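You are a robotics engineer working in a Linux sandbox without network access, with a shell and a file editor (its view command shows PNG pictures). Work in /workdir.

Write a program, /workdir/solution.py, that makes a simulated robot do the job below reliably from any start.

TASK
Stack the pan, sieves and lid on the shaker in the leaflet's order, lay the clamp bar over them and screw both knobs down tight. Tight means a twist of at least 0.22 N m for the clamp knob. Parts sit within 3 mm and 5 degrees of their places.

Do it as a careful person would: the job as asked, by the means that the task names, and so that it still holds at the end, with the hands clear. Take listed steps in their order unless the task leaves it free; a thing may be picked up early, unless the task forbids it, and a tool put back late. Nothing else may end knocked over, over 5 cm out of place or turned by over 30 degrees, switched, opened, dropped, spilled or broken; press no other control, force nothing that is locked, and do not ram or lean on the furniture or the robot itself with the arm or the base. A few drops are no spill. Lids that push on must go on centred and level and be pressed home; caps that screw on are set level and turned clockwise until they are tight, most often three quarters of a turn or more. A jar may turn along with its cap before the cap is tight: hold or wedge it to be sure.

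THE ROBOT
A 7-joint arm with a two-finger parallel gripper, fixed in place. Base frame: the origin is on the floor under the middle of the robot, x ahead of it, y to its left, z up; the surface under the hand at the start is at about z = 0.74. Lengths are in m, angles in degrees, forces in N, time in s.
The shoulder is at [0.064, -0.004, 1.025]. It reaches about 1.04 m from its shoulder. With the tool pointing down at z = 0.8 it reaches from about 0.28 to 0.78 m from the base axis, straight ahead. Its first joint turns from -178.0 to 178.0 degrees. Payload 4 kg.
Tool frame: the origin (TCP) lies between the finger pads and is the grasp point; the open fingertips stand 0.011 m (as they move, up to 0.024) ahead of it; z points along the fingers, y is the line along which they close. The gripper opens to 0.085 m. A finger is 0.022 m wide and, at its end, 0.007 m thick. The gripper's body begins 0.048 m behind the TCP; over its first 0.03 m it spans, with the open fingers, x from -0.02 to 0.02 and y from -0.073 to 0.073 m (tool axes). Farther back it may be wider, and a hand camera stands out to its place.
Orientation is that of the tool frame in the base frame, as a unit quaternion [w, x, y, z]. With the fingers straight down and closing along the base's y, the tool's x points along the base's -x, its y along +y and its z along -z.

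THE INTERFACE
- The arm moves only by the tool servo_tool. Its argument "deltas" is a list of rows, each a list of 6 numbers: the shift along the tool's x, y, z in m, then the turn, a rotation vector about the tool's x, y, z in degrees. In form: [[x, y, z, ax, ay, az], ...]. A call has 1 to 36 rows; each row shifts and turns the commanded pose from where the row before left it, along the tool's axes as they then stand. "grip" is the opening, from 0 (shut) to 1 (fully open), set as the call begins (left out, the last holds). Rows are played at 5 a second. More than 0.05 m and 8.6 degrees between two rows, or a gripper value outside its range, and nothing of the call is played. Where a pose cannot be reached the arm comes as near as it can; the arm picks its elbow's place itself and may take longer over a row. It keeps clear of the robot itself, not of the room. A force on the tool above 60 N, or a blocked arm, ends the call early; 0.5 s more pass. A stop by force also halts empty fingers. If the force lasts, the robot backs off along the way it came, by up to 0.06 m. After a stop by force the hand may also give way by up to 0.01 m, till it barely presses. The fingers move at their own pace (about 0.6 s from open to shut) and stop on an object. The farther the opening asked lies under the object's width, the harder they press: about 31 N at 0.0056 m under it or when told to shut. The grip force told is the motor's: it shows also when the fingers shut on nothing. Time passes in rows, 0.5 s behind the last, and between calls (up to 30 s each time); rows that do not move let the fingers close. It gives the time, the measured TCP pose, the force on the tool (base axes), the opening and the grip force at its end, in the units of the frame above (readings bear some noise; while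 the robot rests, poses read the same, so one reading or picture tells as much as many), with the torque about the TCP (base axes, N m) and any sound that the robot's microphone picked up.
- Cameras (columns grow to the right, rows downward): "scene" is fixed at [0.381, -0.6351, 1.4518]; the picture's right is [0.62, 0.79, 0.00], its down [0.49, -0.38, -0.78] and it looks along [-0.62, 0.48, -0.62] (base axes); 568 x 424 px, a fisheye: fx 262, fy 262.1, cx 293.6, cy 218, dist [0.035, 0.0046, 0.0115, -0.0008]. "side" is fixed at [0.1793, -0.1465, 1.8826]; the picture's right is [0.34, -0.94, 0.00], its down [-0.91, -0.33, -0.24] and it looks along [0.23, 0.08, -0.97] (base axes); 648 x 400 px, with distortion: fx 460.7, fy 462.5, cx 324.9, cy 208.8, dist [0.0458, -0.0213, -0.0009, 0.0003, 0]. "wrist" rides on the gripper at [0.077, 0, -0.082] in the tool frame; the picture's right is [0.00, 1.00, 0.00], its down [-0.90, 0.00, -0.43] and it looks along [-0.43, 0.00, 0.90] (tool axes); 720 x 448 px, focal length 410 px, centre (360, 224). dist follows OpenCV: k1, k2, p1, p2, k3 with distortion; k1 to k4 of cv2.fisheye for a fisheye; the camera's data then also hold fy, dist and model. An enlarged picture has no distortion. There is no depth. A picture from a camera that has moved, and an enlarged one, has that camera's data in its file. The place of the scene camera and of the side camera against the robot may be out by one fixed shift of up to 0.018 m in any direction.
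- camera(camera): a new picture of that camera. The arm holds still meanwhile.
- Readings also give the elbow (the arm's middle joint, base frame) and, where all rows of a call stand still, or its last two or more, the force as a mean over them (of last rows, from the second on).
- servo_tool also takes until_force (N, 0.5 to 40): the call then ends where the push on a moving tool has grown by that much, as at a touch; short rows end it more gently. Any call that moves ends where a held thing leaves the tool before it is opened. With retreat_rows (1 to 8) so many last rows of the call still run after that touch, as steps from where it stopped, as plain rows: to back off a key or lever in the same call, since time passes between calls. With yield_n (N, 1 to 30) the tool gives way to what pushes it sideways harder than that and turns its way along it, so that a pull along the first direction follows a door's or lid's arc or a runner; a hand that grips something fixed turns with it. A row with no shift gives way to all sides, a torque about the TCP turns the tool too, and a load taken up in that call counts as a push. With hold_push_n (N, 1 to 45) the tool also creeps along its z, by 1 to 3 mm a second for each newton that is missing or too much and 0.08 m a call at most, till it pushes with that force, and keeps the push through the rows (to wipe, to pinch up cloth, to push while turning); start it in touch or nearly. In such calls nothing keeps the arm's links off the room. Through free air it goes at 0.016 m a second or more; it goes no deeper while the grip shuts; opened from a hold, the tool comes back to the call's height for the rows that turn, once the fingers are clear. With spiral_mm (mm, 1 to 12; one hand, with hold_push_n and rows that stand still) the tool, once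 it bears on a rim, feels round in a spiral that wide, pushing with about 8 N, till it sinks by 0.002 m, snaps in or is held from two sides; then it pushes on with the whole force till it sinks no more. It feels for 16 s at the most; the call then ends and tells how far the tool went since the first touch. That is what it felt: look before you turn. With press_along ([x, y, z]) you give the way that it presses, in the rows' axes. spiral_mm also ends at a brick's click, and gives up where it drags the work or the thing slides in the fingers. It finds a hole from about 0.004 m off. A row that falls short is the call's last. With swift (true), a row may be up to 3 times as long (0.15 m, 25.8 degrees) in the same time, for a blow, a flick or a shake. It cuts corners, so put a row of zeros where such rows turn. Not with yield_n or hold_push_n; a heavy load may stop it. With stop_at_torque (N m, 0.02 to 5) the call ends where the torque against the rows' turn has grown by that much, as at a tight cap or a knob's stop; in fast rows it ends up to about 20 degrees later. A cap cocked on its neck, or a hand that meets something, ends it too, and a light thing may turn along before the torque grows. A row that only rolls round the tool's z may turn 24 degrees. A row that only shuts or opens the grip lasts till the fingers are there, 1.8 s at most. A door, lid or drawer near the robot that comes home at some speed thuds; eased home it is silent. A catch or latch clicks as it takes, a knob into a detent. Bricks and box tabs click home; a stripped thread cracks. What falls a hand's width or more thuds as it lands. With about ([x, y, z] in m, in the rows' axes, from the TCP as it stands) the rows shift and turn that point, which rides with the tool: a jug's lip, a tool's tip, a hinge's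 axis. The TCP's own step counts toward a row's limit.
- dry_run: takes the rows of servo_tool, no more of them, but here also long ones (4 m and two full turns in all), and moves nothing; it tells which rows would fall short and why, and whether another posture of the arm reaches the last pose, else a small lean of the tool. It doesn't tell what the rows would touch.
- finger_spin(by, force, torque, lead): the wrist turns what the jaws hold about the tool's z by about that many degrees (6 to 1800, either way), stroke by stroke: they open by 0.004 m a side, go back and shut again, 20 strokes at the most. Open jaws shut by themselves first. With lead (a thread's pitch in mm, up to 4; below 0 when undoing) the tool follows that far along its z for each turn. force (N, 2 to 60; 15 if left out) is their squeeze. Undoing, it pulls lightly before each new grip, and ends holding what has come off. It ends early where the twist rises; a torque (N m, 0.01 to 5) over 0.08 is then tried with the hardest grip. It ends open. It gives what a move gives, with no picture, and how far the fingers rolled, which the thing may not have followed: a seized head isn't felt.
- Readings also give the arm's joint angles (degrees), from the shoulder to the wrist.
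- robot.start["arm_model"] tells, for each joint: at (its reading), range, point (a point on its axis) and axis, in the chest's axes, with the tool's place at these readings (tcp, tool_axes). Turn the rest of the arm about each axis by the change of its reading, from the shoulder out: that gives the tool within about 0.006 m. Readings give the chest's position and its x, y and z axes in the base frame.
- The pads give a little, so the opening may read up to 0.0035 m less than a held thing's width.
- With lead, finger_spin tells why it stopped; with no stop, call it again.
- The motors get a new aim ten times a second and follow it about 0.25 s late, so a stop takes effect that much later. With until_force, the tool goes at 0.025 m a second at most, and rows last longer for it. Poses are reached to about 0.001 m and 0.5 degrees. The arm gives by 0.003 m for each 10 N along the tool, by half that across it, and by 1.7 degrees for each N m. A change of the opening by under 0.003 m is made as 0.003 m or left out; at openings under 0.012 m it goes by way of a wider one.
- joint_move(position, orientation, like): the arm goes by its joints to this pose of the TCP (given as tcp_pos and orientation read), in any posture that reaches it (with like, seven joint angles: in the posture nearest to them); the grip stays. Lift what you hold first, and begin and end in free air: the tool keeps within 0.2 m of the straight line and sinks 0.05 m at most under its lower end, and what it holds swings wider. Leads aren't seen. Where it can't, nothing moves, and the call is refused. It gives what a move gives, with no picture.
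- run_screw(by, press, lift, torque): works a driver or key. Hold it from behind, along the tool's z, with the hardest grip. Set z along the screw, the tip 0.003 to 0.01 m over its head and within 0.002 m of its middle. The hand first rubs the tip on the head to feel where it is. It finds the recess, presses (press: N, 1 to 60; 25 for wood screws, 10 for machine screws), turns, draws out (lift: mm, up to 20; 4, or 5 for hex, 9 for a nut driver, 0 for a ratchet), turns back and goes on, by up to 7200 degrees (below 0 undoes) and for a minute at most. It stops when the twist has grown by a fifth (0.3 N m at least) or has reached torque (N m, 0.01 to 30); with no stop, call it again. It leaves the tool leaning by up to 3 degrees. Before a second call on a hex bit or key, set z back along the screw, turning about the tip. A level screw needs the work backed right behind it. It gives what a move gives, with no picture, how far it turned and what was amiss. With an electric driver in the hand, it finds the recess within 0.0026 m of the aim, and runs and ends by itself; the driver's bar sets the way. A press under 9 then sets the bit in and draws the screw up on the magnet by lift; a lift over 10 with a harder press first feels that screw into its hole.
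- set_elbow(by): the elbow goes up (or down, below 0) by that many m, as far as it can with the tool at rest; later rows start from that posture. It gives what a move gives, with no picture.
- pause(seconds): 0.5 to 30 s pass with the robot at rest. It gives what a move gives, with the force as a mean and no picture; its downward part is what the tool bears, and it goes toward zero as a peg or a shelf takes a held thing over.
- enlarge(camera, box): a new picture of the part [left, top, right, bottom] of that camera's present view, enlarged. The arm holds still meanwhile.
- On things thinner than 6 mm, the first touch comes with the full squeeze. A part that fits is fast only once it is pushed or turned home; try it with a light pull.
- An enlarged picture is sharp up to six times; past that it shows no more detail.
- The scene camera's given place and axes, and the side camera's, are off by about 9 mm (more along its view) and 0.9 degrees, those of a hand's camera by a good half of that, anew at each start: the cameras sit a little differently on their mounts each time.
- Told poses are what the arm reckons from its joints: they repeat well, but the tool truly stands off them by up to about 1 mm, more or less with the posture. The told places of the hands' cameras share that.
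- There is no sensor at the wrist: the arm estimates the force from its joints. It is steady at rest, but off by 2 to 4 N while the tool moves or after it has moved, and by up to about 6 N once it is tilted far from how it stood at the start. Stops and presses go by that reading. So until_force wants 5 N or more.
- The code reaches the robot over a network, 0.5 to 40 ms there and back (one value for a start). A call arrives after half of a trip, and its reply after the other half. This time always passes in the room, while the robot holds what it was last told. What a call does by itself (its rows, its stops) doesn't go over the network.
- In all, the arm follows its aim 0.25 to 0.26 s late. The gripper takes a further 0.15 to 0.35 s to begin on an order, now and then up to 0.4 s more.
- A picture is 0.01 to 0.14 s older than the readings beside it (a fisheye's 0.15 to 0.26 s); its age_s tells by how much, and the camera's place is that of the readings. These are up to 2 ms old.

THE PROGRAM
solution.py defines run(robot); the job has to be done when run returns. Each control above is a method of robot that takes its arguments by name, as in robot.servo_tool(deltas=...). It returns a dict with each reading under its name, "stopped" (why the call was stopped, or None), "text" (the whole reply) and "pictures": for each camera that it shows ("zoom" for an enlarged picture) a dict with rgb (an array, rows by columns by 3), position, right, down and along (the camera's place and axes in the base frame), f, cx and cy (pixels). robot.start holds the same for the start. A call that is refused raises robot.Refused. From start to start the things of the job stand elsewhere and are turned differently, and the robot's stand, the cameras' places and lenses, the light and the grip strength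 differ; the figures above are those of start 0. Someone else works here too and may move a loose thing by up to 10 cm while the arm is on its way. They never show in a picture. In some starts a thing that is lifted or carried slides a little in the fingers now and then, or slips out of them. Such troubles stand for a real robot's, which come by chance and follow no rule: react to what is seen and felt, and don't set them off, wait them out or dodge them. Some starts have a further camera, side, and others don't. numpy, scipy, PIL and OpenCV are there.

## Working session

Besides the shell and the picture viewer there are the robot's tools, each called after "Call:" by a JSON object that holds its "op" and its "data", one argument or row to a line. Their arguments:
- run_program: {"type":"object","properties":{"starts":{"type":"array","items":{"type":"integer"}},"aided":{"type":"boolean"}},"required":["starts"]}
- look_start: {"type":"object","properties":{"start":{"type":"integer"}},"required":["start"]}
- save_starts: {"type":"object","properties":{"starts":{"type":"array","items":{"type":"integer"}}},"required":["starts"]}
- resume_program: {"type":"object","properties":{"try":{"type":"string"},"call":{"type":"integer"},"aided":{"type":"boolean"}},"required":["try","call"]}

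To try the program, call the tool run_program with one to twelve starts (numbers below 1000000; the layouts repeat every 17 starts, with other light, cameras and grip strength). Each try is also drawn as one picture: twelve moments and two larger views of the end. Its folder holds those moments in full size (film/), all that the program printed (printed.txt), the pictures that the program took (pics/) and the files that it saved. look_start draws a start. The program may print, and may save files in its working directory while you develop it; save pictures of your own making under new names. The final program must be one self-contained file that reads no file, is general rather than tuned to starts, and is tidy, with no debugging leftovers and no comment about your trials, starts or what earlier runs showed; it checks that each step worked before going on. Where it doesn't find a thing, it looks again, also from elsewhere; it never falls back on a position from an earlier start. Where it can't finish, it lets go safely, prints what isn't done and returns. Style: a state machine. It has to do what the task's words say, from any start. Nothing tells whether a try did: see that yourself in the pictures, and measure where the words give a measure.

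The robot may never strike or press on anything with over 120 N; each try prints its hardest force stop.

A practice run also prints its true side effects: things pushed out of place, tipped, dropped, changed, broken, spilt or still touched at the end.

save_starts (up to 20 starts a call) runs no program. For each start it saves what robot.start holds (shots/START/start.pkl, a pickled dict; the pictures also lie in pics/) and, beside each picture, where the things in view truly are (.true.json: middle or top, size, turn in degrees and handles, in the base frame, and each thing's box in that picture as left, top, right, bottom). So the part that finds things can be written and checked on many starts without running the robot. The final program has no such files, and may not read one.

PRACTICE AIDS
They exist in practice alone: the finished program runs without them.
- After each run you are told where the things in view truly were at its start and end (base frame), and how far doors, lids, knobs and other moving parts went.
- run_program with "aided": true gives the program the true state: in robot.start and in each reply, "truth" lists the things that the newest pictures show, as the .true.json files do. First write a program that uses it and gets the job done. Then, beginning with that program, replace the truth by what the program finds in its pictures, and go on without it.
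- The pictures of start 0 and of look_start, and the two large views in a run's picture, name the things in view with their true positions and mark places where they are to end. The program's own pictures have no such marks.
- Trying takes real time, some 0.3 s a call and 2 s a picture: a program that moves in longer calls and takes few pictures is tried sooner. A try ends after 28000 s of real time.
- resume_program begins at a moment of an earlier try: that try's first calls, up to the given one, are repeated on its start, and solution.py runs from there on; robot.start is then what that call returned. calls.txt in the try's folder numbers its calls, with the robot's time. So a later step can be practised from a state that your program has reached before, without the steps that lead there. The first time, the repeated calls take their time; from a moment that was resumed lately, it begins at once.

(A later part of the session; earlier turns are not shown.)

```bash
cd /workdir; ls; wc -l src/*.py; cat mk.sh; cat src/a_base.py src/b_view.py
```

```text
__pycache__
dev
mk.sh
pics
runs
shots
solution.py
src
start0
v
  122 src/a_base.py
  291 src/b_view.py
  391 src/c_find.py
  266 src/d_plan.py
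   90 src/e_arm.py
  464 src/f_job.py
 1624 total
#!/bin/bash
# mk.sh | mk.sh final | mk.sh resume RUN CALL [experiment.py] | mk.sh with extra.py
cd /workdir
if [ "$1" = final ]; then cat src/*.py > solution.py; else cat src/*.py dev/foot.py > solution.py; fi
if [ "$1" = resume ]; then python3 -c "
import pickle,base64; s=pickle.load(open('runs/$2/snaps.pkl','rb'))[$3]; print('_RESUME =', ($3, base64.b64encode(s).decode()))" >> solution.py; [ -n "$4" ] && cat $4 >> solution.py; fi
if [ "$1" = with ]; then cat $2 >> solution.py; fi
python3 -m py_compile solution.py && wc -l solution.py
"""Builds the sieve stack on the shaker, lays the clamp bar over it and screws both knobs tight.

Everything is found with the wrist camera, whose mount is calibrated first on the bench's grain
and on the fingertips. Lengths are in m and angles in degrees. A pose is [x, y, z, heading, lean,
cant]; with all three angles at zero, the z axis of a part points up and that of the tool down.
"""
from dataclasses import dataclass, replace
from enum import Enum, auto
from functools import lru_cache
from itertools import islice, product, takewhile

import cv2
import numpy as np
from scipy.optimize import least_squares, linear_sum_assignment
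from scipy.spatial import ConvexHull
from scipy.spatial.transform import Rotation

# Sizes of the parts. Heights count from a part's foot.
RIM_OUT, RIM_IN, FOOT_RADIUS, MESH_RADIUS = 0.040, 0.038, 0.0348, 0.0337
SIEVE_HIGH, SIEVE_FOOT, MESH_HIGH = 0.025, 0.007, 0.0076
LID_RADIUS, LID_DISC, LID_HIGH, LID_GRIP, LID_CAP = 0.0394, 0.0103, 0.028, 0.009, 0.0065
BAR_HALF, BAR_HIGH, BAR_HOLE, BAR_EYE = np.array([0.095, 0.016]), 0.012, 0.0052, 0.011
KNOB_HIGH, KNOB_RADIUS, KNOB_LOBE, KNOB_BORE, KNOB_BRASS = 0.0215, 0.0157, 0.001, 0.00416, 0.00619
KNOB_HUB, HUB_RADIUS = 0.0093, 0.008
# Sizes of the shaker and the leaflet. Heights count from the bench.
PLATE_HALF, PLATE, SEAT_TOP, SEAT_IN, SEAT_OUT = np.array([0.09, 0.055]), 0.056, 0.0605, 0.0375, 0.0436
ROD_SPAN, ROD_RADIUS, ROD_TOP, COLLAR_RADIUS, COLLAR_TOP = 0.075, 0.004, 0.237, 0.009, 0.211
LEAFLET_WIDE, LEAFLET_LONG, LEAFLET_SLOPE, LEAFLET_DEEP = 0.42, 0.303, 60.0, 0.195
BENCH_ABOUT, WORK_AREA = 0.74, np.array([[0.1, -0.8], [1.05, 0.7]])

# Colours as log(red / green), log(blue / green) in white light.
SIEVES = {'purple': (0.35, 0.56), 'blue': (-0.28, 0.54), 'green': (-0.55, -0.49), 'yellow': (0.22, -1.24),
          'orange': (0.72, -0.69), 'red': (1.05, -0.15), 'white': (0.0, 0.0)}
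WOOD, TEAL, BRASS, GREY = np.float32([(0.11, -0.24), (-0.47, 0.08), (0.2, -0.8), (0.0, 0.0)])
TOOL_DOWN = np.diag([1.0, -1.0, -1.0])
UP = np.array([0.0, 0.0, 1.0])


# ---------------------------------------------------------------- geometry

def wrap(angle, period=360.0):
    return (angle + period / 2) % period - period / 2


def turn(heading, lean=0.0, cant=0.0):
    h, l, c = np.radians([heading, -lean, cant])
    ch, sh, cl, sl, cc, sc = np.cos(h), np.sin(h), np.cos(l), np.sin(l), np.cos(c), np.sin(c)
    return np.array([[ch * cl, ch * sl * sc - sh * cc, ch * sl * cc + sh * sc],
                     [sh * cl, sh * sl * sc + ch * cc, sh * sl * cc - ch * sc],
                     [-sl, cl * sc, cl * cc]])


def frame(pose):
    """The 4 x 4 matrix of a pose."""
    matrix = np.eye(4)
    matrix[:3, :3], matrix[:3, 3] = turn(*pose[3:]), pose[:3]
    return matrix


def pose_of(matrix):
    heading, pitch, cant = Rotation.from_matrix(matrix[:3, :3]).as_euler('ZYX', degrees=True)
    return np.r_[matrix[:3, 3], heading, -pitch, cant]


def carried(matrix, points):
    return np.asarray(points) @ matrix[:3, :3].T + matrix[:3, 3]


def local(matrix, points):
    return (np.asarray(points) - matrix[:3, 3]) @ matrix[:3, :3]


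def raised(pose, by):
    return np.asarray(pose, float) + [0, 0, by, 0, 0, 0]


def tilt_of(pose):
    return np.degrees(np.arccos(np.clip(turn(*pose[3:])[2, 2], -1, 1)))


def circle(radius, height=0.0, centre=(0.0, 0.0), count=60):
    """Points of a level circle, their tangents and their outward directions."""
    angle = np.arange(count) * 2 * np.pi / count
    out = np.stack([np.cos(angle), np.sin(angle), np.zeros(count)], 1)
    return radius * out + [*centre, height], np.cross(UP, out), out


def segment(start, end, count=12):
    """Points of a straight edge, clear of its ends, and their tangents."""
    start, end = np.asarray(start, float), np.asarray(end, float)
    points = start + np.linspace(0.08, 0.92, count)[:, None] * (end - start)
    return points, np.tile((end - start) / np.linalg.norm(end - start), (count, 1))


def corners(xs, ys, zs):
    return np.array([[x, y, z] for x in xs for y in ys for z in zs])


def prism(radius, low, high, centre=(0.0, 0.0)):
    """The corners of a twelve-sided prism round an upright cylinder."""
    return np.concatenate([circle(1.035 * radius, height, centre, 12)[0] for height in (low, high)])


# ---------------------------------------------------------------- the hand

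def tip_depth(gap):
    """How far the fingertips stand below the TCP: they swing on links as the hand opens."""
    swing = np.arcsin(gap / 0.114 - 0.103)
    return 0.024 + 0.057 * (np.cos(swing) - 0.995)


def finger_solids(gap):
    """Corners of convex pieces that enclose the fingers, in the axes of the tool's pose."""
    tip, inner = -tip_depth(gap), gap / 2
    solids = []
    for side in (-1, 1):
        pad = corners((-0.011, 0.011), (side * inner, side * (inner + 0.007)), (tip, tip + 0.038))
        back = corners((-0.009, 0.009), (side * inner, side * (inner + 0.014)), (tip + 0.008, tip + 0.04))
        link = np.r_[corners((-0.019, 0.019), (side * inner, side * (inner + 0.027)), (tip + 0.041,)),
                     corners((-0.019, 0.019), (side * 0.01, side * (0.066 + 0.12 * gap)), (0.058 - 0.3 * gap, 0.09))]
        solids += [pad, back, link]
    return solids


# ---------------------------------------------------------------- pictures

FINE = 0.25     # pixels between the samples across an edge


class View:
    """A wrist picture with the camera's pose; mount is its correction in the camera's own axes."""

    def __init__(self, picture, tool, gap, mount):
        self.rgb, self.tool, self.gap = picture['rgb'], tool, gap
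        self.focal, self.centre = picture['f'], np.array([picture['cx'], picture['cy']])
        axes = np.array([picture['right'], picture['down'], picture['along']]).T
        self.told = np.array(picture['position']), Rotation.from_matrix(axes).as_matrix()
        self.tone = cv2.GaussianBlur(np.sqrt(self.rgb.astype(np.float32)), (0, 0), 0.6)
        soft = np.log(cv2.GaussianBlur(self.rgb.astype(np.float32), (0, 0), 1.0) + 6)
        self.hue, self.light = soft[..., ::2] - soft[..., 1:2], soft.mean(2)
        self.remount(mount)

    def remount(self, mount):
        self.eye = self.told[0] + self.told[1] @ mount[:3]
        self.axes = self.told[1] @ Rotation.from_rotvec(mount[3:6]).as_matrix()

    def pixels(self, points):
        seen = (np.asarray(points) - self.eye) @ self.axes
        return self.centre + self.focal * seen[..., :2] / np.maximum(seen[..., 2:], 1e-3)

    def on_level(self, pixels, height):
        """Where the rays through these pixels meet a level plane."""
        flat = (np.asarray(pixels, float) - self.centre) / self.focal
        rays = flat @ self.axes[:, :2].T + self.axes[:, 2]
        return self.eye + rays * ((height - self.eye[2]) / rays[..., 2:])

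    def read(self, image, points):
        """An image's values where these points are seen, and zero outside the picture."""
        pixels = self.pixels(points).astype(np.float32)
        if pixels.ndim == 2:
            return cv2.remap(image, pixels[None], None, cv2.INTER_LINEAR)[0]
        return cv2.remap(image, pixels, None, cv2.INTER_LINEAR)

    def clear_of(self, solids=()):
        """A mask of the pixels that neither the fingers nor these convex solids cover."""
        mask = np.ones(self.rgb.shape[:2], np.float32)
        fingers = [carried(self.tool, solid) for solid in finger_solids(self.gap)]
        for solid in [*fingers, *solids]:
            depth = (solid - self.eye) @ self.axes[:, 2] - 0.02
            front, behind = np.flatnonzero(depth > 0), np.flatnonzero(depth <= 0)
            cuts = [solid[i] + (solid[j] - solid[i]) * depth[i] / (depth[i] - depth[j]) for i in front for j in behind]
            if len(front):
                cv2.fillConvexPoly(mask, cv2.convexHull(self.pixels([*solid[front], *cuts]).astype(np.int32)), 0)
        return cv2.erode(mask, np.ones((7, 7)), borderValue=0)

    def balance(self, wood):
        """Takes the light's colour out of the hue, and measures lightness against the bench's."""
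        self.bench = (np.linalg.norm((self.hue - wood) * [2, 1], axis=2) < 0.17).astype(np.float32)
        self.hue = self.hue - wood + WOOD
        lit = self.light[(self.bench > 0) & (self.clear_of() > 0)]
        self.light = self.light - (np.percentile(lit, 60) if lit.size > 5000 else np.percentile(self.light, 70))

    def like(self, colour):
        """From 0 to 1 for each pixel: how near it is to this colour."""
        return np.exp(-(colour_miss(self.hue, colour) / 0.15) ** 2)


def colour_miss(hue, colour):
    """The distance of a hue from a colour, which gloss may pale and shade may deepen."""
    colour = np.float32(colour)
    depth = np.clip(hue @ colour / max(colour @ colour, 1e-6), 0.6, 1.8)
    return np.linalg.norm(hue - depth[..., None] * colour, axis=-1)


def wood_hue(views):
    """The bench's hue in this light: the commonest warm colour in these pictures."""
    hues = np.concatenate([view.hue[::4, ::4][view.light[::4, ::4] > 4] for view in views])
    warm = hues[hues[:, 0] - hues[:, 1] > np.percentile(hues[:, 0] - hues[:, 1], 60)]
    return np.median(warm, 0).astype(np.float32)


class Chart:
    """A raster of a level plane, with rows along x, on which several views are laid over one another."""

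    def __init__(self, views, masks, area, height, step=0.00125):
        self.views, self.origin, self.step = views, np.r_[area[0], height], step
        self.shape = tuple(int(count) for count in (area[1] - area[0]) / self.step)
        self.weights = [self.lay(view, mask) / (view.eye[2] - height) ** 2 for view, mask in zip(views, masks)]
        self.seen = (sum(self.weights) > 0.5).astype(np.float32)

    def lay(self, view, image):
        seen = view.axes.T @ np.column_stack([(0, self.step, 0), (self.step, 0, 0), self.origin - view.eye])
        homography = np.vstack([view.focal * seen[:2] + view.centre[:, None] * seen[2], seen[2]])
        return cv2.warpPerspective(image, homography, self.shape[::-1], flags=cv2.INTER_LINEAR | cv2.WARP_INVERSE_MAP)

    def blend(self, layers):
        return sum(layer * weight for layer, weight in zip(layers, self.weights)) / (sum(self.weights) + 1e-3)

    def mean(self, image_of):
        return self.blend(self.lay(view, np.float32(image_of(view))) for view in self.views)

    def offsets(self, reach):
        """The x and y of the cells of a square kernel."""
        line = np.arange(-int(reach / self.step) - 1, int(reach / self.step) + 2, dtype=np.float32) * self.step
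        return np.meshgrid(line, line, indexing='ij')

    def average(self, layer, kernel, weight=1.0):
        """A layer's weighted mean under a kernel round each cell; it fades where most of that is unseen."""
        kernel = np.float32(kernel) / np.sum(kernel)
        seen = np.maximum(cv2.filter2D(self.seen, -1, kernel, borderType=cv2.BORDER_CONSTANT), 0.6)
        return cv2.filter2D(layer, -1, np.float32(kernel * weight), borderType=cv2.BORDER_CONSTANT) / seen

    def in_ring(self, layer, inner, outer):
        radius = np.hypot(*self.offsets(outer))
        return self.average(layer, (radius >= inner) & (radius <= outer))

    def round_edges(self, inner, outer):
        """From 0 to 1 for each cell: how well edges run round it between these radii."""
        slopes = []
        for view in self.views:
            tone = self.lay(view, view.tone)
            dx, dy = (cv2.Sobel(tone, -1, *order, scale=0.125) for order in ((0, 1), (1, 0)))
            xx, yy, xy = (cv2.transform(product, np.ones((1, 3))) for product in (dx * dx, dy * dy, dx * dy))
            slopes.append(np.stack([xx - yy, 2 * xy]) / (xx + yy + 0.1))
        x, y = self.offsets(outer)
        ring, angle = (np.hypot(x, y) >= inner) & (np.hypot(x, y) <= outer), 2 * np.arctan2(y, x)
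        return sum(self.average(layer, ring, wave(angle)) for layer, wave in zip(self.blend(slopes), (np.cos, np.sin)))

    def peaks(self, score, least, apart):
        """The x and y of the score's summits, the highest first."""
        score, places = score.copy(), []
        while score.max() > least and len(places) < 40:
            row, column = np.unravel_index(score.argmax(), score.shape)
            places.append(self.origin[:2] + self.step * np.array([row, column]))
            cv2.circle(score, (int(column), int(row)), int(apart / self.step), 0, -1)
        return places


def edge_profiles(view, points, tangents, offsets, rising):
    """For each model point, its normal in the picture, and how sure an edge is at these offsets along it."""
    pixels = view.pixels(points)
    along = view.pixels(points + 1e-4 * tangents) - pixels
    along /= np.linalg.norm(along, axis=1, keepdims=True) + 1e-12
    normal = along[:, ::-1] * [1, -1]
    comb = pixels[:, None] + np.r_[offsets[0] - FINE, offsets, offsets[-1] + FINE][:, None] * normal[:, None]
    tone = np.mean([cv2.remap(view.tone, (comb + shift * along[:, None]).astype(np.float32), None, cv2.INTER_CUBIC,
                              borderMode=cv2.BORDER_REPLICATE) for shift in range(-3, 4)], 0)
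    slope = cv2.GaussianBlur(tone[:, 2:] - tone[:, :-2], (7, 1), 1.5) / (2 * FINE)
    strength = slope.mean(2).clip(0) * 1.7 if rising else np.linalg.norm(slope, axis=2)
    peaks = strength * (strength >= cv2.dilate(strength, np.ones((1, 7))))
    return normal, peaks ** 2 / (peaks ** 2 + 0.2 ** 2)


def blurred_edges(edges, blur):
    """For each offset, the surest edge near it, faded by its distance; and that distance in pixels."""
    shifts = np.arange(-int(2.5 * blur / FINE), int(2.5 * blur / FINE) + 1)
    padded = np.pad(edges, ((0, 0), (shifts[-1], shifts[-1])))
    near = np.lib.stride_tricks.sliding_window_view(padded, len(shifts), 1) * np.exp(-0.5 * (shifts * FINE / blur) ** 2)
    return near.max(2), shifts[near.argmax(2)] * FINE


def best_steps(edges, slopes, taken, blurs):
    """The further steps of a pose that lay most model points on edges, and the share that they lay there.

    slopes tells how far each step moves each point along its normal. A swarm of trials is narrowed
    down over the blurs, since a plain descent would catch on a neighbouring edge.
    """
    rows, size = np.arange(len(edges)), len(taken)
    chance = np.random.default_rng(0)

    def columns(steps):
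        return np.clip(np.rint(steps @ slopes.T / FINE).astype(int) + edges.shape[1] // 2, 0, edges.shape[1] - 1)

    best, scatter = np.zeros((100, size)), 2.0 * blurs[0]
    for blur in blurs:
        shape = np.linalg.cholesky(np.linalg.inv(slopes.T @ slopes / (len(edges) * scatter ** 2) + np.eye(size)))
        trials = np.r_[best, (best + chance.normal(size=(30, *best.shape)) @ shape.T).reshape(-1, size)]
        sure, pull = blurred_edges(edges, blur)
        best = trials[np.argsort(0.004 * ((trials + taken) ** 2).sum(1) - sure[rows, columns(trials)].mean(1))[:100]]
        scatter = 0.4 * blur
    steps = best[0]
    for _ in range(4):
        at = columns(steps)
        weights, aims = sure[rows, at] ** 2, (at - edges.shape[1] // 2) * FINE + pull[rows, at]
        steps = np.linalg.solve(slopes.T * weights @ slopes + np.eye(size), slopes.T @ (weights * aims) - taken)
    return steps, sure[rows, columns(steps)].mean()


def fit_outline(views, masks, outline, pose, spread, reach, pivot=None, rising=False):
    """Fits a pose to the edges that lie within reach pixels. Returns it, and the share of points on edges.

    outline(eye) gives the points and tangents of the edges that show from a place in the thing's
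    own axes. spread tells how far the pose may be off, along and about the axes of the pivot
    frame, which is its own if none is given.
    """
    pivot = frame(pose) if pivot is None else pivot
    rest, moves = np.linalg.inv(pivot) @ frame(pose), np.diag(np.asarray(spread, float))[np.flatnonzero(spread)]
    taken, share = np.zeros(len(moves)), 0.0

    def placed(steps):
        return pivot @ frame(steps @ moves) @ rest

    for blurs in (np.geomspace(max(reach / 5, 1.5), 0.8, 5), (1.0, 0.7, 0.7)):
        offsets = FINE * np.arange(-int(reach / FINE), int(reach / FINE) + 1)
        matrix, edges, slopes = placed(taken), [], []
        for view, mask in zip(views, masks):
            points, tangents = outline(local(matrix, view.eye))
            shown = view.read(mask, carried(matrix, points)) > 0.9
            if shown.sum() >= 4:
                points, tangents = points[shown], tangents[shown] @ matrix[:3, :3].T
                normal, profiles = edge_profiles(view, carried(matrix, points), tangents, offsets, rising)
                moved = [view.pixels(carried(placed(taken + 0.01 * step), points)) for step in np.eye(len(moves))]
                slopes.append(100 * ((moved - view.pixels(carried(matrix, points))) * normal).sum(2).T)
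                edges.append(profiles)
        if sum(map(len, edges)) < 20:
            return np.array(pose, float), 0.0
        steps, share = best_steps(np.concatenate(edges), np.concatenate(slopes), taken, blurs)
        taken, reach = taken + steps, 5
    return pose_of(placed(taken)), share


# ---------------------------------------------------------------- calibration

def level_grid(low, high, height, step):
    x, y = np.meshgrid(np.arange(low[0], high[0], step), np.arange(low[1], high[1], step), indexing='ij')
    return np.stack([x, y, np.full_like(x, height)], -1)


def grain_matches(views, bench, search):
    """Pairs of pixels in two views that show the same patch of the bench's grain."""
    step, half = 0.0012, 16
    grid = level_grid((0.1, -0.8), (1.0, 0.6), bench, step)
    grains, usable, matches = [], [], []
    for view in views:
        light = view.read(np.log(view.rgb.mean(2, dtype=np.float32) + 6), grid)
        grains.append(cv2.GaussianBlur(light, (0, 0), 1.0) - cv2.GaussianBlur(light, (0, 0), 5.0))
        bare = view.read(view.bench * (view.light > -0.7), grid)
        usable.append(cv2.blur(bare, (45, 45))[48:-48:28, 48:-48:28] > 0.985)
    for i, j in zip(*np.triu_indices(len(views), 1)):
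        pairs = []
        for a, b in np.argwhere(usable[i] & usable[j]) * 28 + 48:
            wide = half + search
            score = cv2.matchTemplate(grains[j][a - wide:a + wide + 1, b - wide:b + wide + 1],
                                      grains[i][a - half:a + half + 1, b - half:b + half + 1], cv2.TM_CCOEFF_NORMED)
            k, m = np.unravel_index(score.argmax(), score.shape)
            if score[k, m] > 0.7 and 0 < min(k, m) and max(k, m) < 2 * search:
                shift = [at - search + 0.5 * (line[0] - line[2]) / min(line[0] - 2 * line[1] + line[2], -1e-6)
                         for at, line in ((k, score[k - 1:k + 2, m]), (m, score[k, m - 1:m + 2]))]
                pairs.append([views[i].pixels(grid[a, b]), views[j].pixels(grid[a, b] + step * np.r_[shift, 0])])
        if len(pairs) > 3:
            matches.append((views[i], views[j], np.array(pairs)))
    return matches


def fingertip_edges(gap):
    """The edges of the two pads that stand against the background, running with it on their left."""
    tip, edges = -tip_depth(gap), []
    for side in (-1, 1):
        y = side * gap / 2
        ends = [((0.006, y, tip), (-0.006, y, tip)), ((-0.011, y, tip + 0.008), (-0.011, y, tip + 0.024)),
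                ((0.0101, y + side * 0.0055, tip + 0.0022), (0.0101, y + side * 0.0015, tip + 0.0022))]
        edges += [segment(*pair[::side], 8) for pair in ends]
    return [np.concatenate(column) for column in zip(*edges)]


def calibrate(views, mount, bench):
    """The camera's mount and the bench's height that make the views agree; None if they cannot."""
    def misses(mount, bench):
        for view in views:
            view.remount(mount)
        return np.concatenate([(one.on_level(pairs[:, 0], bench) - other.on_level(pairs[:, 1], bench))[:, :2]
                               for one, other, pairs in matches]).ravel() * 1000

    def solve(function, first):
        return least_squares(function, first, loss='soft_l1', f_scale=0.5, x_scale=1e-3).x

    for search in (30, 4):
        matches = grain_matches(views, bench, search)
        if sum(len(match[2]) for match in matches) < 60:
            return None
        *mount, bench = solve(lambda x: np.r_[misses(x[:6], x[6]), 30 * x[:6]], np.r_[mount, bench])
        mount = np.array(mount)
        misses(mount, bench)
    view = views[-1]
    own_tone, view.tone = view.tone, np.sort([other.tone for other in views], 0)[len(views) // 2:].mean(0)
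    hand, share = fit_outline([view], [np.ones_like(view.light)], lambda eye: fingertip_edges(view.gap),
                              pose_of(view.tool), [0.002, 0.002, 0.003, 0, 0, 0], 10, rising=True)
    view.tone = own_tone
    if share > 0.6:
        told = np.median([(other.tool[:3, 3] - other.told[0]) @ other.told[1] for other in views], 0)
        mount[:3] += told - (hand[:3] - view.told[0]) @ view.told[1]
        bench = solve(lambda x: misses(mount, x[0]), [bench])[0]
    return (mount, bench) if np.median(np.abs(misses(mount, bench))) < 1.5 else None
```

```bash
cd /workdir; cat src/c_find.py
```

```text
# ---------------------------------------------------------------- outlines

def joined(*edges):
    return tuple(np.concatenate(column) for column in zip(*edges))


def arc(eye, radius, height, side=0, centre=(0.0, 0.0), count=60):
    """A level circle, or its half that faces the eye (side 1) or faces away (side -1)."""
    points, tangents, out = circle(radius, height, centre, count)
    chosen = side * ((eye - points) * out).sum(1) >= 0
    return points[chosen], tangents[chosen]


def flanks(eye, radius, low, high, centre=(0.0, 0.0), count=8):
    """The two lines in which an upright cylinder is outlined."""
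    across = np.cross(UP, np.r_[eye[:2] - centre, 0])
    across *= radius / (np.linalg.norm(across) + 1e-9)
    return joined(*(segment(np.r_[centre, low] + side * across, np.r_[centre, high] + side * across, count)
                    for side in (-1, 1)))


def rectangle(half, height, count=16):
    x, y = half
    ring = [(x, y, height), (-x, y, height), (-x, -y, height), (x, -y, height)]
    return joined(*(segment(ring[i - 1], ring[i], count if i % 2 else max(4, int(count * y / x))) for i in range(4)))


def passing(eye, points, height):
    """How far from the axis the rays from these points to the eye pass a level plane."""
    return np.linalg.norm((points + (eye - points) * (height - points[:, 2:]) / (eye[2] - points[:, 2:]))[:, :2], axis=1)


def foot_outline(eye, top):
    """Pan, sieve or lid from below."""
    step, tangents = arc(eye, RIM_OUT, SIEVE_FOOT, count=90)
    shown = passing(eye, step, 0.0) > FOOT_RADIUS + 0.001
    return joined(arc(eye, FOOT_RADIUS, 0.0, count=90), (step[shown], tangents[shown]), arc(eye, RIM_OUT, top, 1))


def pan_outline(eye):
    if eye[2] < 0:
        return foot_outline(eye, SIEVE_HIGH)
    return joined(arc(eye, RIM_OUT, SIEVE_HIGH - 0.001, -1, count=90), arc(eye, RIM_IN, SIEVE_HIGH, count=90),
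                  arc(eye, RIM_OUT, SIEVE_FOOT - 0.0004, 1, count=90))


def sieve_outline(eye):
    if eye[2] < 0:
        return joined(pan_outline(eye), arc(eye, MESH_RADIUS, 0.0))
    mesh, tangents = arc(eye, MESH_RADIUS, MESH_HIGH)
    shown = passing(eye, mesh, SIEVE_HIGH) < RIM_IN - 0.002
    return joined(pan_outline(eye), (mesh[shown], tangents[shown]))


def lid_outline(eye):
    if eye[2] < 0:
        return foot_outline(eye, LID_DISC)
    return joined(arc(eye, LID_RADIUS, LID_DISC, count=90), arc(eye, LID_CAP, LID_HIGH, count=24),
                  arc(eye, LID_GRIP - 0.0003, LID_DISC - 0.0005, 1, count=24))


def bar_outline(eye):
    face = BAR_HIGH if eye[2] > 0 else 0.0
    holes = [arc(eye, BAR_HOLE, face, 0, (side * ROD_SPAN, 0), 16) for side in (-1, 1)]
    return joined(rectangle(BAR_HALF, face, 24), arc(eye, BAR_EYE, face, count=30), *holes)


def knob_outline(eye):
    _, forward, out = circle(1.0, count=72)
    angle = 6 * np.arctan2(out[:, 1:2], out[:, :1])
    radius = KNOB_RADIUS + KNOB_LOBE * np.cos(angle)
    points, tangents = radius * out, radius * forward - 6 * KNOB_LOBE * np.sin(angle) * out
    tangents /= np.linalg.norm(tangents, axis=1, keepdims=True)
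    near = ((eye - points) * np.cross(tangents, UP)).sum(1, keepdims=True) > 0
    points += np.where(near == (eye[2] > 0), KNOB_HUB * UP, (KNOB_HIGH - 0.0012) * UP - 0.0007 * out)
    hub, along = joined(arc(eye, HUB_RADIUS, 0.0, int(eye[2] > 0), count=36), flanks(eye, HUB_RADIUS, 0.0, KNOB_HUB, count=6))
    shown = (eye[2] < KNOB_HUB) | (passing(eye, hub, KNOB_HUB) > KNOB_RADIUS + 2 * KNOB_LOBE)
    edges = [(points, tangents), (hub[shown], along[shown])]
    if abs(eye[2]) > 0.3 * np.linalg.norm(eye):
        rings = ((KNOB_BORE, KNOB_HIGH), (KNOB_BRASS, KNOB_HIGH)) if eye[2] > 0 else ((KNOB_BORE, 0.0),)
        edges += [arc(eye, *ring, count=24) for ring in rings]
    if abs(eye[2]) < 0.6 * np.linalg.norm(eye):
        edges.append(flanks(eye, KNOB_RADIUS + KNOB_LOBE / 2, KNOB_HUB, KNOB_HIGH - 0.0012))
    return joined(*edges)


def shaker_outline(eye):
    rods = [flanks(eye, ROD_RADIUS, PLATE + 0.02, ROD_TOP, (side * ROD_SPAN, 0), 16) for side in (-1, 1)]
    return joined(arc(eye, SEAT_OUT, SEAT_TOP, -1), arc(eye, SEAT_OUT, PLATE, 1), arc(eye, SEAT_IN, SEAT_TOP, 1),
                  arc(eye, SEAT_IN, PLATE, -1), rectangle(PLATE_HALF, PLATE), *rods)


def on_leaflet(across, up):
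    """A point of the leaflet's face, by its shares of the width from the left and of the length from the foot."""
    slope = np.radians(LEAFLET_SLOPE)
    return np.stack([up * LEAFLET_LONG * np.cos(slope), (0.5 - across) * LEAFLET_WIDE, up * LEAFLET_LONG * np.sin(slope)], -1)


def leaflet_solid(pose):
    return carried(frame(pose), np.r_[corners((0, LEAFLET_DEEP), (-LEAFLET_WIDE / 2, LEAFLET_WIDE / 2), (0,)),
                                      [on_leaflet(0, 1), on_leaflet(1, 1)]])


def rod_solids(pose):
    return [carried(frame(pose), prism(*size, (side * ROD_SPAN, 0))) for side in (-1, 1)
            for size in ((ROD_RADIUS, PLATE, ROD_TOP), (COLLAR_RADIUS, COLLAR_TOP - 0.01, COLLAR_TOP))]


def shaker_solids(pose):
    body = np.r_[corners((-0.1, 0.1), (-0.078, 0.078), (0, 0.04)), corners((-0.118, 0.118), (-0.055, 0.055), (0,)),
                 corners((-0.09, 0.09), (-0.055, 0.055), (SEAT_TOP,))]
    return [carried(frame(pose), body), *rod_solids(pose)]


# ---------------------------------------------------------------- the shaker and the leaflet

def find_shaker(views, bench):
    """The shaker's pose on the bench, with its x axis through the rods; None if it is not seen."""
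    masks = [view.clear_of() for view in views]
    chart = Chart(views, masks, WORK_AREA, bench + SEAT_TOP - 0.002)
    light, teal = chart.mean(lambda view: view.light), chart.mean(lambda view: view.like(TEAL))
    dark = np.minimum(chart.in_ring(light, 0.02, 0.033), chart.in_ring(light, 0.047, 0.053)) - chart.in_ring(light, 0.038, 0.043)
    score = dark.clip(0, 0.5) * chart.in_ring(teal, 0.06, 0.11).clip(0, 0.2) * 10
    for place in chart.peaks(score, 0.15, 0.05):
        collars, _, out = circle(ROD_SPAN, bench + COLLAR_TOP - 0.003, place, 180)
        brass = sum(view.read(cv2.blur(view.like(BRASS) * (1 - view.bench), (11, 11)), collars) for view in views)
        x, y, _ = out[(brass + np.roll(brass, 90)).argmax()]
        pose, share = fit_outline(views, masks, shaker_outline, [*place, bench, np.degrees(np.arctan2(y, x)), 0, 0],
                                  [0.004, 0.004, 0, 4, 0, 0], 12)
        if share > 0.4:
            return pose
    return None


def find_leaflet(views, bench):
    """The pose of the middle of the leaflet's foot, with its x axis to the back; None if it is not seen."""
    masks = [view.clear_of() for view in views]
    chart = Chart(views, masks, WORK_AREA + [[0, -0.1], [0, 0.1]], bench, 0.004)
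    wood = chart.mean(lambda view: view.bench)
    paper = chart.mean(lambda view: (1 - view.bench) * (view.light > -0.45))
    x, y = chart.offsets(LEAFLET_WIDE / 2 + 0.03)
    best = 0.0, None
    for heading in np.arange(-42.0, 42.1, 1.5):
        back, across = np.tensordot(turn(heading)[:2, :2].T, [x, y], 1)
        within, foot, front = np.abs(across) < LEAFLET_WIDE / 2, (back > 0) & (back < 0.012), (back < 0) & (back > -0.015)
        beside = ~within & foot & (np.abs(across) < LEAFLET_WIDE / 2 + 0.03)
        score = (chart.average(paper, within & foot) * chart.average(wood, within & front)
                 * (1 - 0.5 * chart.average(paper, beside)) * np.cos(np.radians(heading)) ** 2)
        if score.max() > best[0]:
            best = score.max(), np.array([*chart.peaks(score, 0.0, 2.0)[0], bench, heading, 0, 0])
    return best[1] if best[0] > 0.3 else None


def find_top(views, bench):
    """The corners of the bench's top, as far as it is seen."""
    chart = Chart(views, [view.clear_of() for view in views], WORK_AREA, bench, 0.005)
    wood = cv2.morphologyEx(np.uint8(chart.mean(lambda view: view.bench) > 0.6), cv2.MORPH_OPEN, np.ones((5, 5)))
    outline = cv2.convexHull(max(cv2.findContours(wood, cv2.RETR_EXTERNAL, cv2.CHAIN_APPROX_SIMPLE)[0], key=cv2.contourArea))
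    return chart.origin + chart.step * np.pad(outline[:, 0, ::-1], ((0, 0), (0, 1)))


def read_order(view, leaflet):
    """The sieves' colours in the order of the leaflet's panels 3 to 9; None if they are not clear."""
    across, up = np.meshgrid(np.linspace(-0.05, 0.05, 15), np.linspace(-0.04, 0.04, 11))
    panels = np.stack([on_leaflet(0.12 + 0.192 * (panel % 5) + across, 0.76 - 0.29 * (panel // 5) + up).reshape(-1, 3)
                       for panel in range(2, 2 + len(SIEVES))])
    hues = view.read(view.hue, carried(frame(leaflet), panels))
    shown = view.read(view.clear_of(), carried(frame(leaflet), panels))
    nearest = np.argmin([colour_miss(hues, colour) for colour in SIEVES.values()], 0)
    shares = np.stack([((nearest == index) * shown).mean(1) for index in range(len(SIEVES))], 1)
    rows, columns = linear_sum_assignment(shares, maximize=True)
    return [list(SIEVES)[column] for column in columns] if shares[rows, columns].min() > 0.12 else None


# ---------------------------------------------------------------- loose parts

@dataclass(frozen=True, eq=False)
class Kind:
    """A shape of part, and how it is gripped."""
    outline: object
    solid: np.ndarray
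    radius: float
    period: float       # the turn after which it looks the same; 0 if it is round
    waist: float        # from its foot up to where it is widest
    aside: float        # from its axis to the line of the grip
    tips: float         # from its foot up to the fingertips
    width: float        # the fingers' gap when they hold it
    opening: float      # their gap when they come and go
    cants: tuple = (0,)


SIEVE = Kind(sieve_outline, np.r_[prism(FOOT_RADIUS, 0, SIEVE_FOOT), prism(RIM_OUT, SIEVE_FOOT, SIEVE_HIGH)], RIM_OUT,
             period=0, waist=0.016, aside=0.0385, tips=0.012, width=0.0035, opening=0.02)
PAN = replace(SIEVE, outline=pan_outline)
LID = Kind(lid_outline, np.r_[prism(RIM_OUT, 0, LID_DISC), prism(LID_GRIP, LID_DISC, LID_HIGH)], RIM_OUT,
           period=0, waist=0.0085, aside=0.0, tips=0.014, width=0.018, opening=0.038)
BAR = Kind(bar_outline, corners(*np.outer(BAR_HALF, (-1, 1)), (0, BAR_HIGH)), BAR_HALF[1],
           period=180, waist=0.006, aside=0.0, tips=0.002, width=0.032, opening=0.046, cants=(0, 5, -5, 10, -10, 15, -15))
KNOB = Kind(knob_outline, np.r_[prism(HUB_RADIUS, 0, KNOB_HUB), prism(KNOB_RADIUS + KNOB_LOBE, KNOB_HUB, KNOB_HIGH)],
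            KNOB_RADIUS, period=60, waist=0.0154, aside=0.0, tips=0.007, width=0.0296, opening=0.046)


@dataclass
class Sighting:
    """A part as seen; doubts tells for each name that it may have how badly the name fits."""
    kind: Kind
    pose: np.ndarray
    share: float
    doubts: dict


def sampled(views, masks, image_of, points):
    """The median of what the views show at these points; None where too little of them is seen."""
    values = np.concatenate([view.read(image_of(view), points)[view.read(mask, points) > 0.9]
                             for view, mask in zip(views, masks)])
    return np.median(values, 0) if len(values) >= 0.25 * len(points) else None


def settle(views, masks, kind, pose):
    """Fits a part that stands about at this pose."""
    return fit_outline(views, masks, kind.outline, pose, [0.002, 0.002, 0.0005, 8 if kind.period else 0, 0, 0], 8)


def fit_held(view, kind, hold):
    """Fits a part that lies about so in the fingers: it may have slid along the pads and turned between them."""
    pinch = view.tool @ frame([0, 0, 0.006 - tip_depth(kind.width), 0, 0, 0])
    return fit_outline([view], [view.clear_of()], kind.outline, pose_of(view.tool @ hold),
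                       [0.002, 0.0006, 0.002, 1.5, 3, 1.2 + max(kind.cants) / 8], 24, pinch)


def fit_near(views, kind, pose):
    """Fits a part that lies about at this pose, perhaps askew."""
    return fit_outline(views, [view.clear_of() for view in views], kind.outline, pose,
                       [0.003, 0.003, 0.003, {BAR: 2, KNOB: 8}.get(kind, 0), 3, 3], 24)


def fit_on_rod(view, pose):
    """Fits a knob that sits upright on its rod, at this pose or above it."""
    fits = [fit_outline([view], [view.clear_of()], knob_outline, raised(np.r_[pose[:3], heading, 0, 0], rise),
                        [0.0004, 0.0004, 0.003, 8, 0, 0], 12) for heading in (0, 20, 40) for rise in (0, 0.007, 0.014)]
    return max(fits, key=lambda fit: fit[1])


def sieve_doubts(views, masks, pose):
    """Tells the sieves by the wall's colour, and the pan from the white sieve by its bright, smooth floor."""
    wall = carried(frame(pose), circle(0.0365, 0.016)[0])
    floor = carried(frame(pose), np.concatenate([circle(r, MESH_HIGH, count=20)[0] for r in (0.006, 0.012, 0.018, 0.022)]))
    hue, light = (sampled(views, masks, image_of, wall) for image_of in (lambda view: view.hue, lambda view: view.light))
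    floor_light = sampled(views, masks, lambda view: view.light, floor)
    rough = sampled(views, masks, lambda view: np.abs(view.tone - cv2.GaussianBlur(view.tone, (0, 0), 2))[..., 1], floor)
    if hue is None or floor_light is None:
        return {}
    doubts = {f'{name} sieve': colour_miss(hue, colour) / 0.25 for name, colour in SIEVES.items()}
    meshed = np.clip((light - floor_light - 0.1) / 0.4, -0.6, 0.6) + np.clip(np.log(rough / 0.07) / 1.2, -0.6, 0.6)
    doubts['pan'] = doubts['white sieve'] + max(meshed, 0)
    doubts['white sieve'] += max(-meshed, 0)
    return doubts


def find_round(views, masks, area, floor):
    """Sieves, pan and lid that stand at this height."""
    found = []
    chart = Chart(views, masks, area, floor + LID_DISC)
    light = chart.mean(lambda view: view.light)
    grip = (chart.in_ring(light, 0.022, 0.036) - chart.in_ring(light, 0.0, 0.008)) / 0.5
    for place in chart.peaks(chart.round_edges(0.0385, 0.0415) * grip.clip(0, 1), 0.35, 0.04):
        found.append(Sighting(LID, *settle(views, masks, LID, [*place, floor, 0, 0, 0]), {'lid': 0.0}))
    chart = Chart(views, masks, area, floor + SIEVE_HIGH)
    for place in chart.peaks(chart.round_edges(0.037, 0.041), 0.4, 0.012):
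        pose, share = settle(views, masks, SIEVE, [*place, floor, 0, 0, 0])
        found.append(Sighting(SIEVE, pose, share, sieve_doubts(views, masks, pose)))
    return found


def find_knobs(views, masks, area, floor):
    chart = Chart(views, masks, area, floor + KNOB_HIGH)
    dark = chart.mean(lambda view: np.clip(-view.light / 0.4, 0, 1) * view.like(GREY))
    warm = chart.mean(lambda view: np.clip(view.hue[..., 0] - view.hue[..., 1], 0, 0.5) / 0.5)
    score = (chart.in_ring(dark, 0.008, 0.013) * (1 - chart.in_ring(dark, 0.024, 0.03))
             * np.minimum(1.5 * chart.in_ring(warm, 0.004, 0.006), 1))
    return [Sighting(KNOB, *max((settle(views, masks, KNOB, [*place, floor, heading, 0, 0]) for heading in (0, 20, 40)),
                                key=lambda fit: fit[1]), {'knob': 0.0}) for place in chart.peaks(score, 0.25, 0.025)]


def find_bars(views, masks, area, floor):
    chart = Chart(views, masks, area, floor + BAR_HIGH - 0.002)
    teal = cv2.morphologyEx(np.uint8(chart.mean(lambda view: view.like(TEAL)) > 0.4), cv2.MORPH_OPEN, np.ones((3, 3)))
    teal = cv2.morphologyEx(teal, cv2.MORPH_CLOSE, np.ones((9, 9)))
    found = []
    for contour in cv2.findContours(teal, cv2.RETR_EXTERNAL, cv2.CHAIN_APPROX_SIMPLE)[0]:
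        box = chart.origin[:2] + chart.step * cv2.boxPoints(cv2.minAreaRect(contour))[:, ::-1]
        short, long = sorted((box[1] - box[0], box[2] - box[1]), key=np.linalg.norm)
        length, heading = np.linalg.norm(long), np.degrees(np.arctan2(long[1], long[0]))
        if 0.11 < length < 0.22 and 0.022 < np.linalg.norm(short) < 0.05:
            unseen = long * (BAR_HALF[0] / length - 0.5)
            fits = [settle(views, masks, BAR, [*(box.mean(0) + side * unseen), floor, heading, 0, 0]) for side in (0, -1, 1)]
            found.append(Sighting(BAR, *max(fits, key=lambda fit: fit[1]), {'bar': 0.0}))
    return found


def on_wood(views, masks, sighting):
    """Whether a fair part of what lies round a sighting is the bench."""
    around = carried(frame(sighting.pose), circle(sighting.kind.radius + 0.018)[0])
    wood = np.concatenate([view.read(view.bench, around)[view.read(mask, around) > 0.9] for view, mask in zip(views, masks)])
    return len(wood) > 0 and wood.mean() > 0.25


def find_parts(views, masks, area, floor):
    """The parts that stand upright at this height; of two that would overlap, the one that fits better."""
    found = [sighting for finder in (find_round, find_knobs, find_bars) for sighting in finder(views, masks, area, floor)]
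    kept = []
    for one in sorted(found, key=lambda sighting: -sighting.share):
        apart = all(np.linalg.norm(one.pose[:2] - other.pose[:2]) > 0.8 * (one.kind.radius + other.kind.radius) for other in kept)
        if apart and one.share > (0.5 if one.kind is KNOB else 0.45) and on_wood(views, masks, one):
            kept.append(one)
    return kept


# ---------------------------------------------------------------- parts that have fallen

def evidence_of(view, kind, colour, known, top):
    """From -1 to 1 for each pixel: how much it speaks for a part of this colour, and not for the known solids."""
    like, bare = view.like(colour), view.bench
    if kind is KNOB:
        like, bare = np.maximum(like * np.clip(-view.light / 0.4, 0, 1), view.like(BRASS)), bare * (view.light > -0.75)
    bare = cv2.morphologyEx(np.uint8(bare), cv2.MORPH_OPEN, np.ones((5, 5)))
    evidence = np.where(bare, -1.0, np.where(view.clear_of(known) > 0, 0.4 + 0.6 * like, 0.8 * like - 0.4))
    return cv2.GaussianBlur(np.float32(evidence) * (view.clear_of() - view.clear_of([top])), (0, 0), 1.5)


def fill_silhouettes(views, evidences, kind, middle, bench):
    """The pose near this place whose silhouettes cover most evidence, and that evidence per area of the part."""
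    chance, hull = np.random.default_rng(0), ConvexHull(kind.solid - kind.waist * UP)
    a, b, c = hull.points[hull.simplices].transpose(1, 0, 2)
    areas = np.linalg.norm(np.cross(b - a, c - a), axis=1)
    faces = np.searchsorted(np.cumsum(areas) / areas.sum(), np.linspace(0.001, 0.999, 240))
    surface = np.einsum('pk,pkx->px', chance.dirichlet((1, 1, 1), len(faces)), hull.points[hull.simplices[faces]])
    places, turns = np.tile(middle, (2500, 1)), Rotation.from_quat(chance.normal(size=(2500, 4)))
    for scatter in np.geomspace(0.3, 0.02, 12):
        places = places + chance.normal(size=places.shape) * scatter * np.abs(kind.solid).max()
        turns = Rotation.from_rotvec(chance.normal(size=places.shape) * scatter) * turns
        axes = turns.as_matrix()
        points = surface @ axes.transpose(0, 2, 1)
        places[:, 2] = np.maximum(places[:, 2], bench - points[..., 2].min(1))
        scores = 0.0
        for view, evidence in zip(views, evidences):
            sight = (view.eye - middle) / np.linalg.norm(view.eye - middle)
            facing = np.abs(sight @ axes @ hull.equations[faces, :3].T)
            scores = scores + 2 * (facing * view.read(evidence, points + places[:, None])).mean(1) / len(views)
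        best = np.argsort(-scores)[:100].repeat(15)
        places, turns = places[best], turns[best]
    matrix = np.eye(4)
    matrix[:3, :3], matrix[:3, 3] = turns[0].as_matrix(), places[0]
    return pose_of(matrix @ frame([0, 0, -kind.waist, 0, 0, 0])), scores.max()


def find_fallen(views, kind, colour, known, top, area, levels):
    """Looks for a part in any attitude, on the bench's top or on these levels. Returns its pose and share."""
    bench, overturned = top[0, 2], frame([0, 0, kind.solid[:, 2].max(), 0, 0, 180])
    evidences = {view: evidence_of(view, kind, colour, known, top) for view in views}
    masks = {view: view.clear_of() for view in views}
    room, blobs = Room(known, bench), []
    for level in (bench, *levels):
        chart = Chart(views, masks.values(), area, level + 0.015, 0.002)
        layer = chart.mean(evidences.get)
        inside = chart.in_ring(layer, 0, 0.9 * kind.radius).clip(0)
        score = inside * (1 - chart.in_ring(layer, 1.4 * kind.radius, 2 * kind.radius))
        blobs += [np.r_[place, level + 0.015] for place in chart.peaks(score, 0.15, 2 * kind.radius)[:3]]
    best = None, 0.0
    for blob in blobs:
        near = [view for view in views if view.read(masks[view], blob[None])[0] > 0.5]
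        if len(near) < 2:
            continue
        pose, cover = fill_silhouettes(near, [evidences[view] for view in near], kind, blob, bench)
        middle = carried(frame(pose), kind.waist * UP)
        standing = frame([*middle[:2], bench, pose[3], 0, 0])
        guesses = frame(pose), frame(pose) @ overturned, standing, standing @ overturned
        for guess, spin in product(guesses if cover > 0.2 else (), (0, 20, 40) if kind is KNOB else (0,)):
            pose, share = fit_near(near, kind, pose_of(guess @ frame([0, 0, 0, spin, 0, 0])))
            if share > 0.4:
                pose, share = fit_near(near, kind, pose)
            if kind is BAR and tilt_of(pose) > 90:
                pose = pose_of(frame(pose) @ overturned)
            solid = carried(frame(pose), kind.solid)
            if share > best[1] and solid[:, 2].min() > bench - 0.004 and room.distance(solid.mean(0)[None]) > 0.004:
                best = pose, share
        if best[1] > 0.75:
            break
    return best
```

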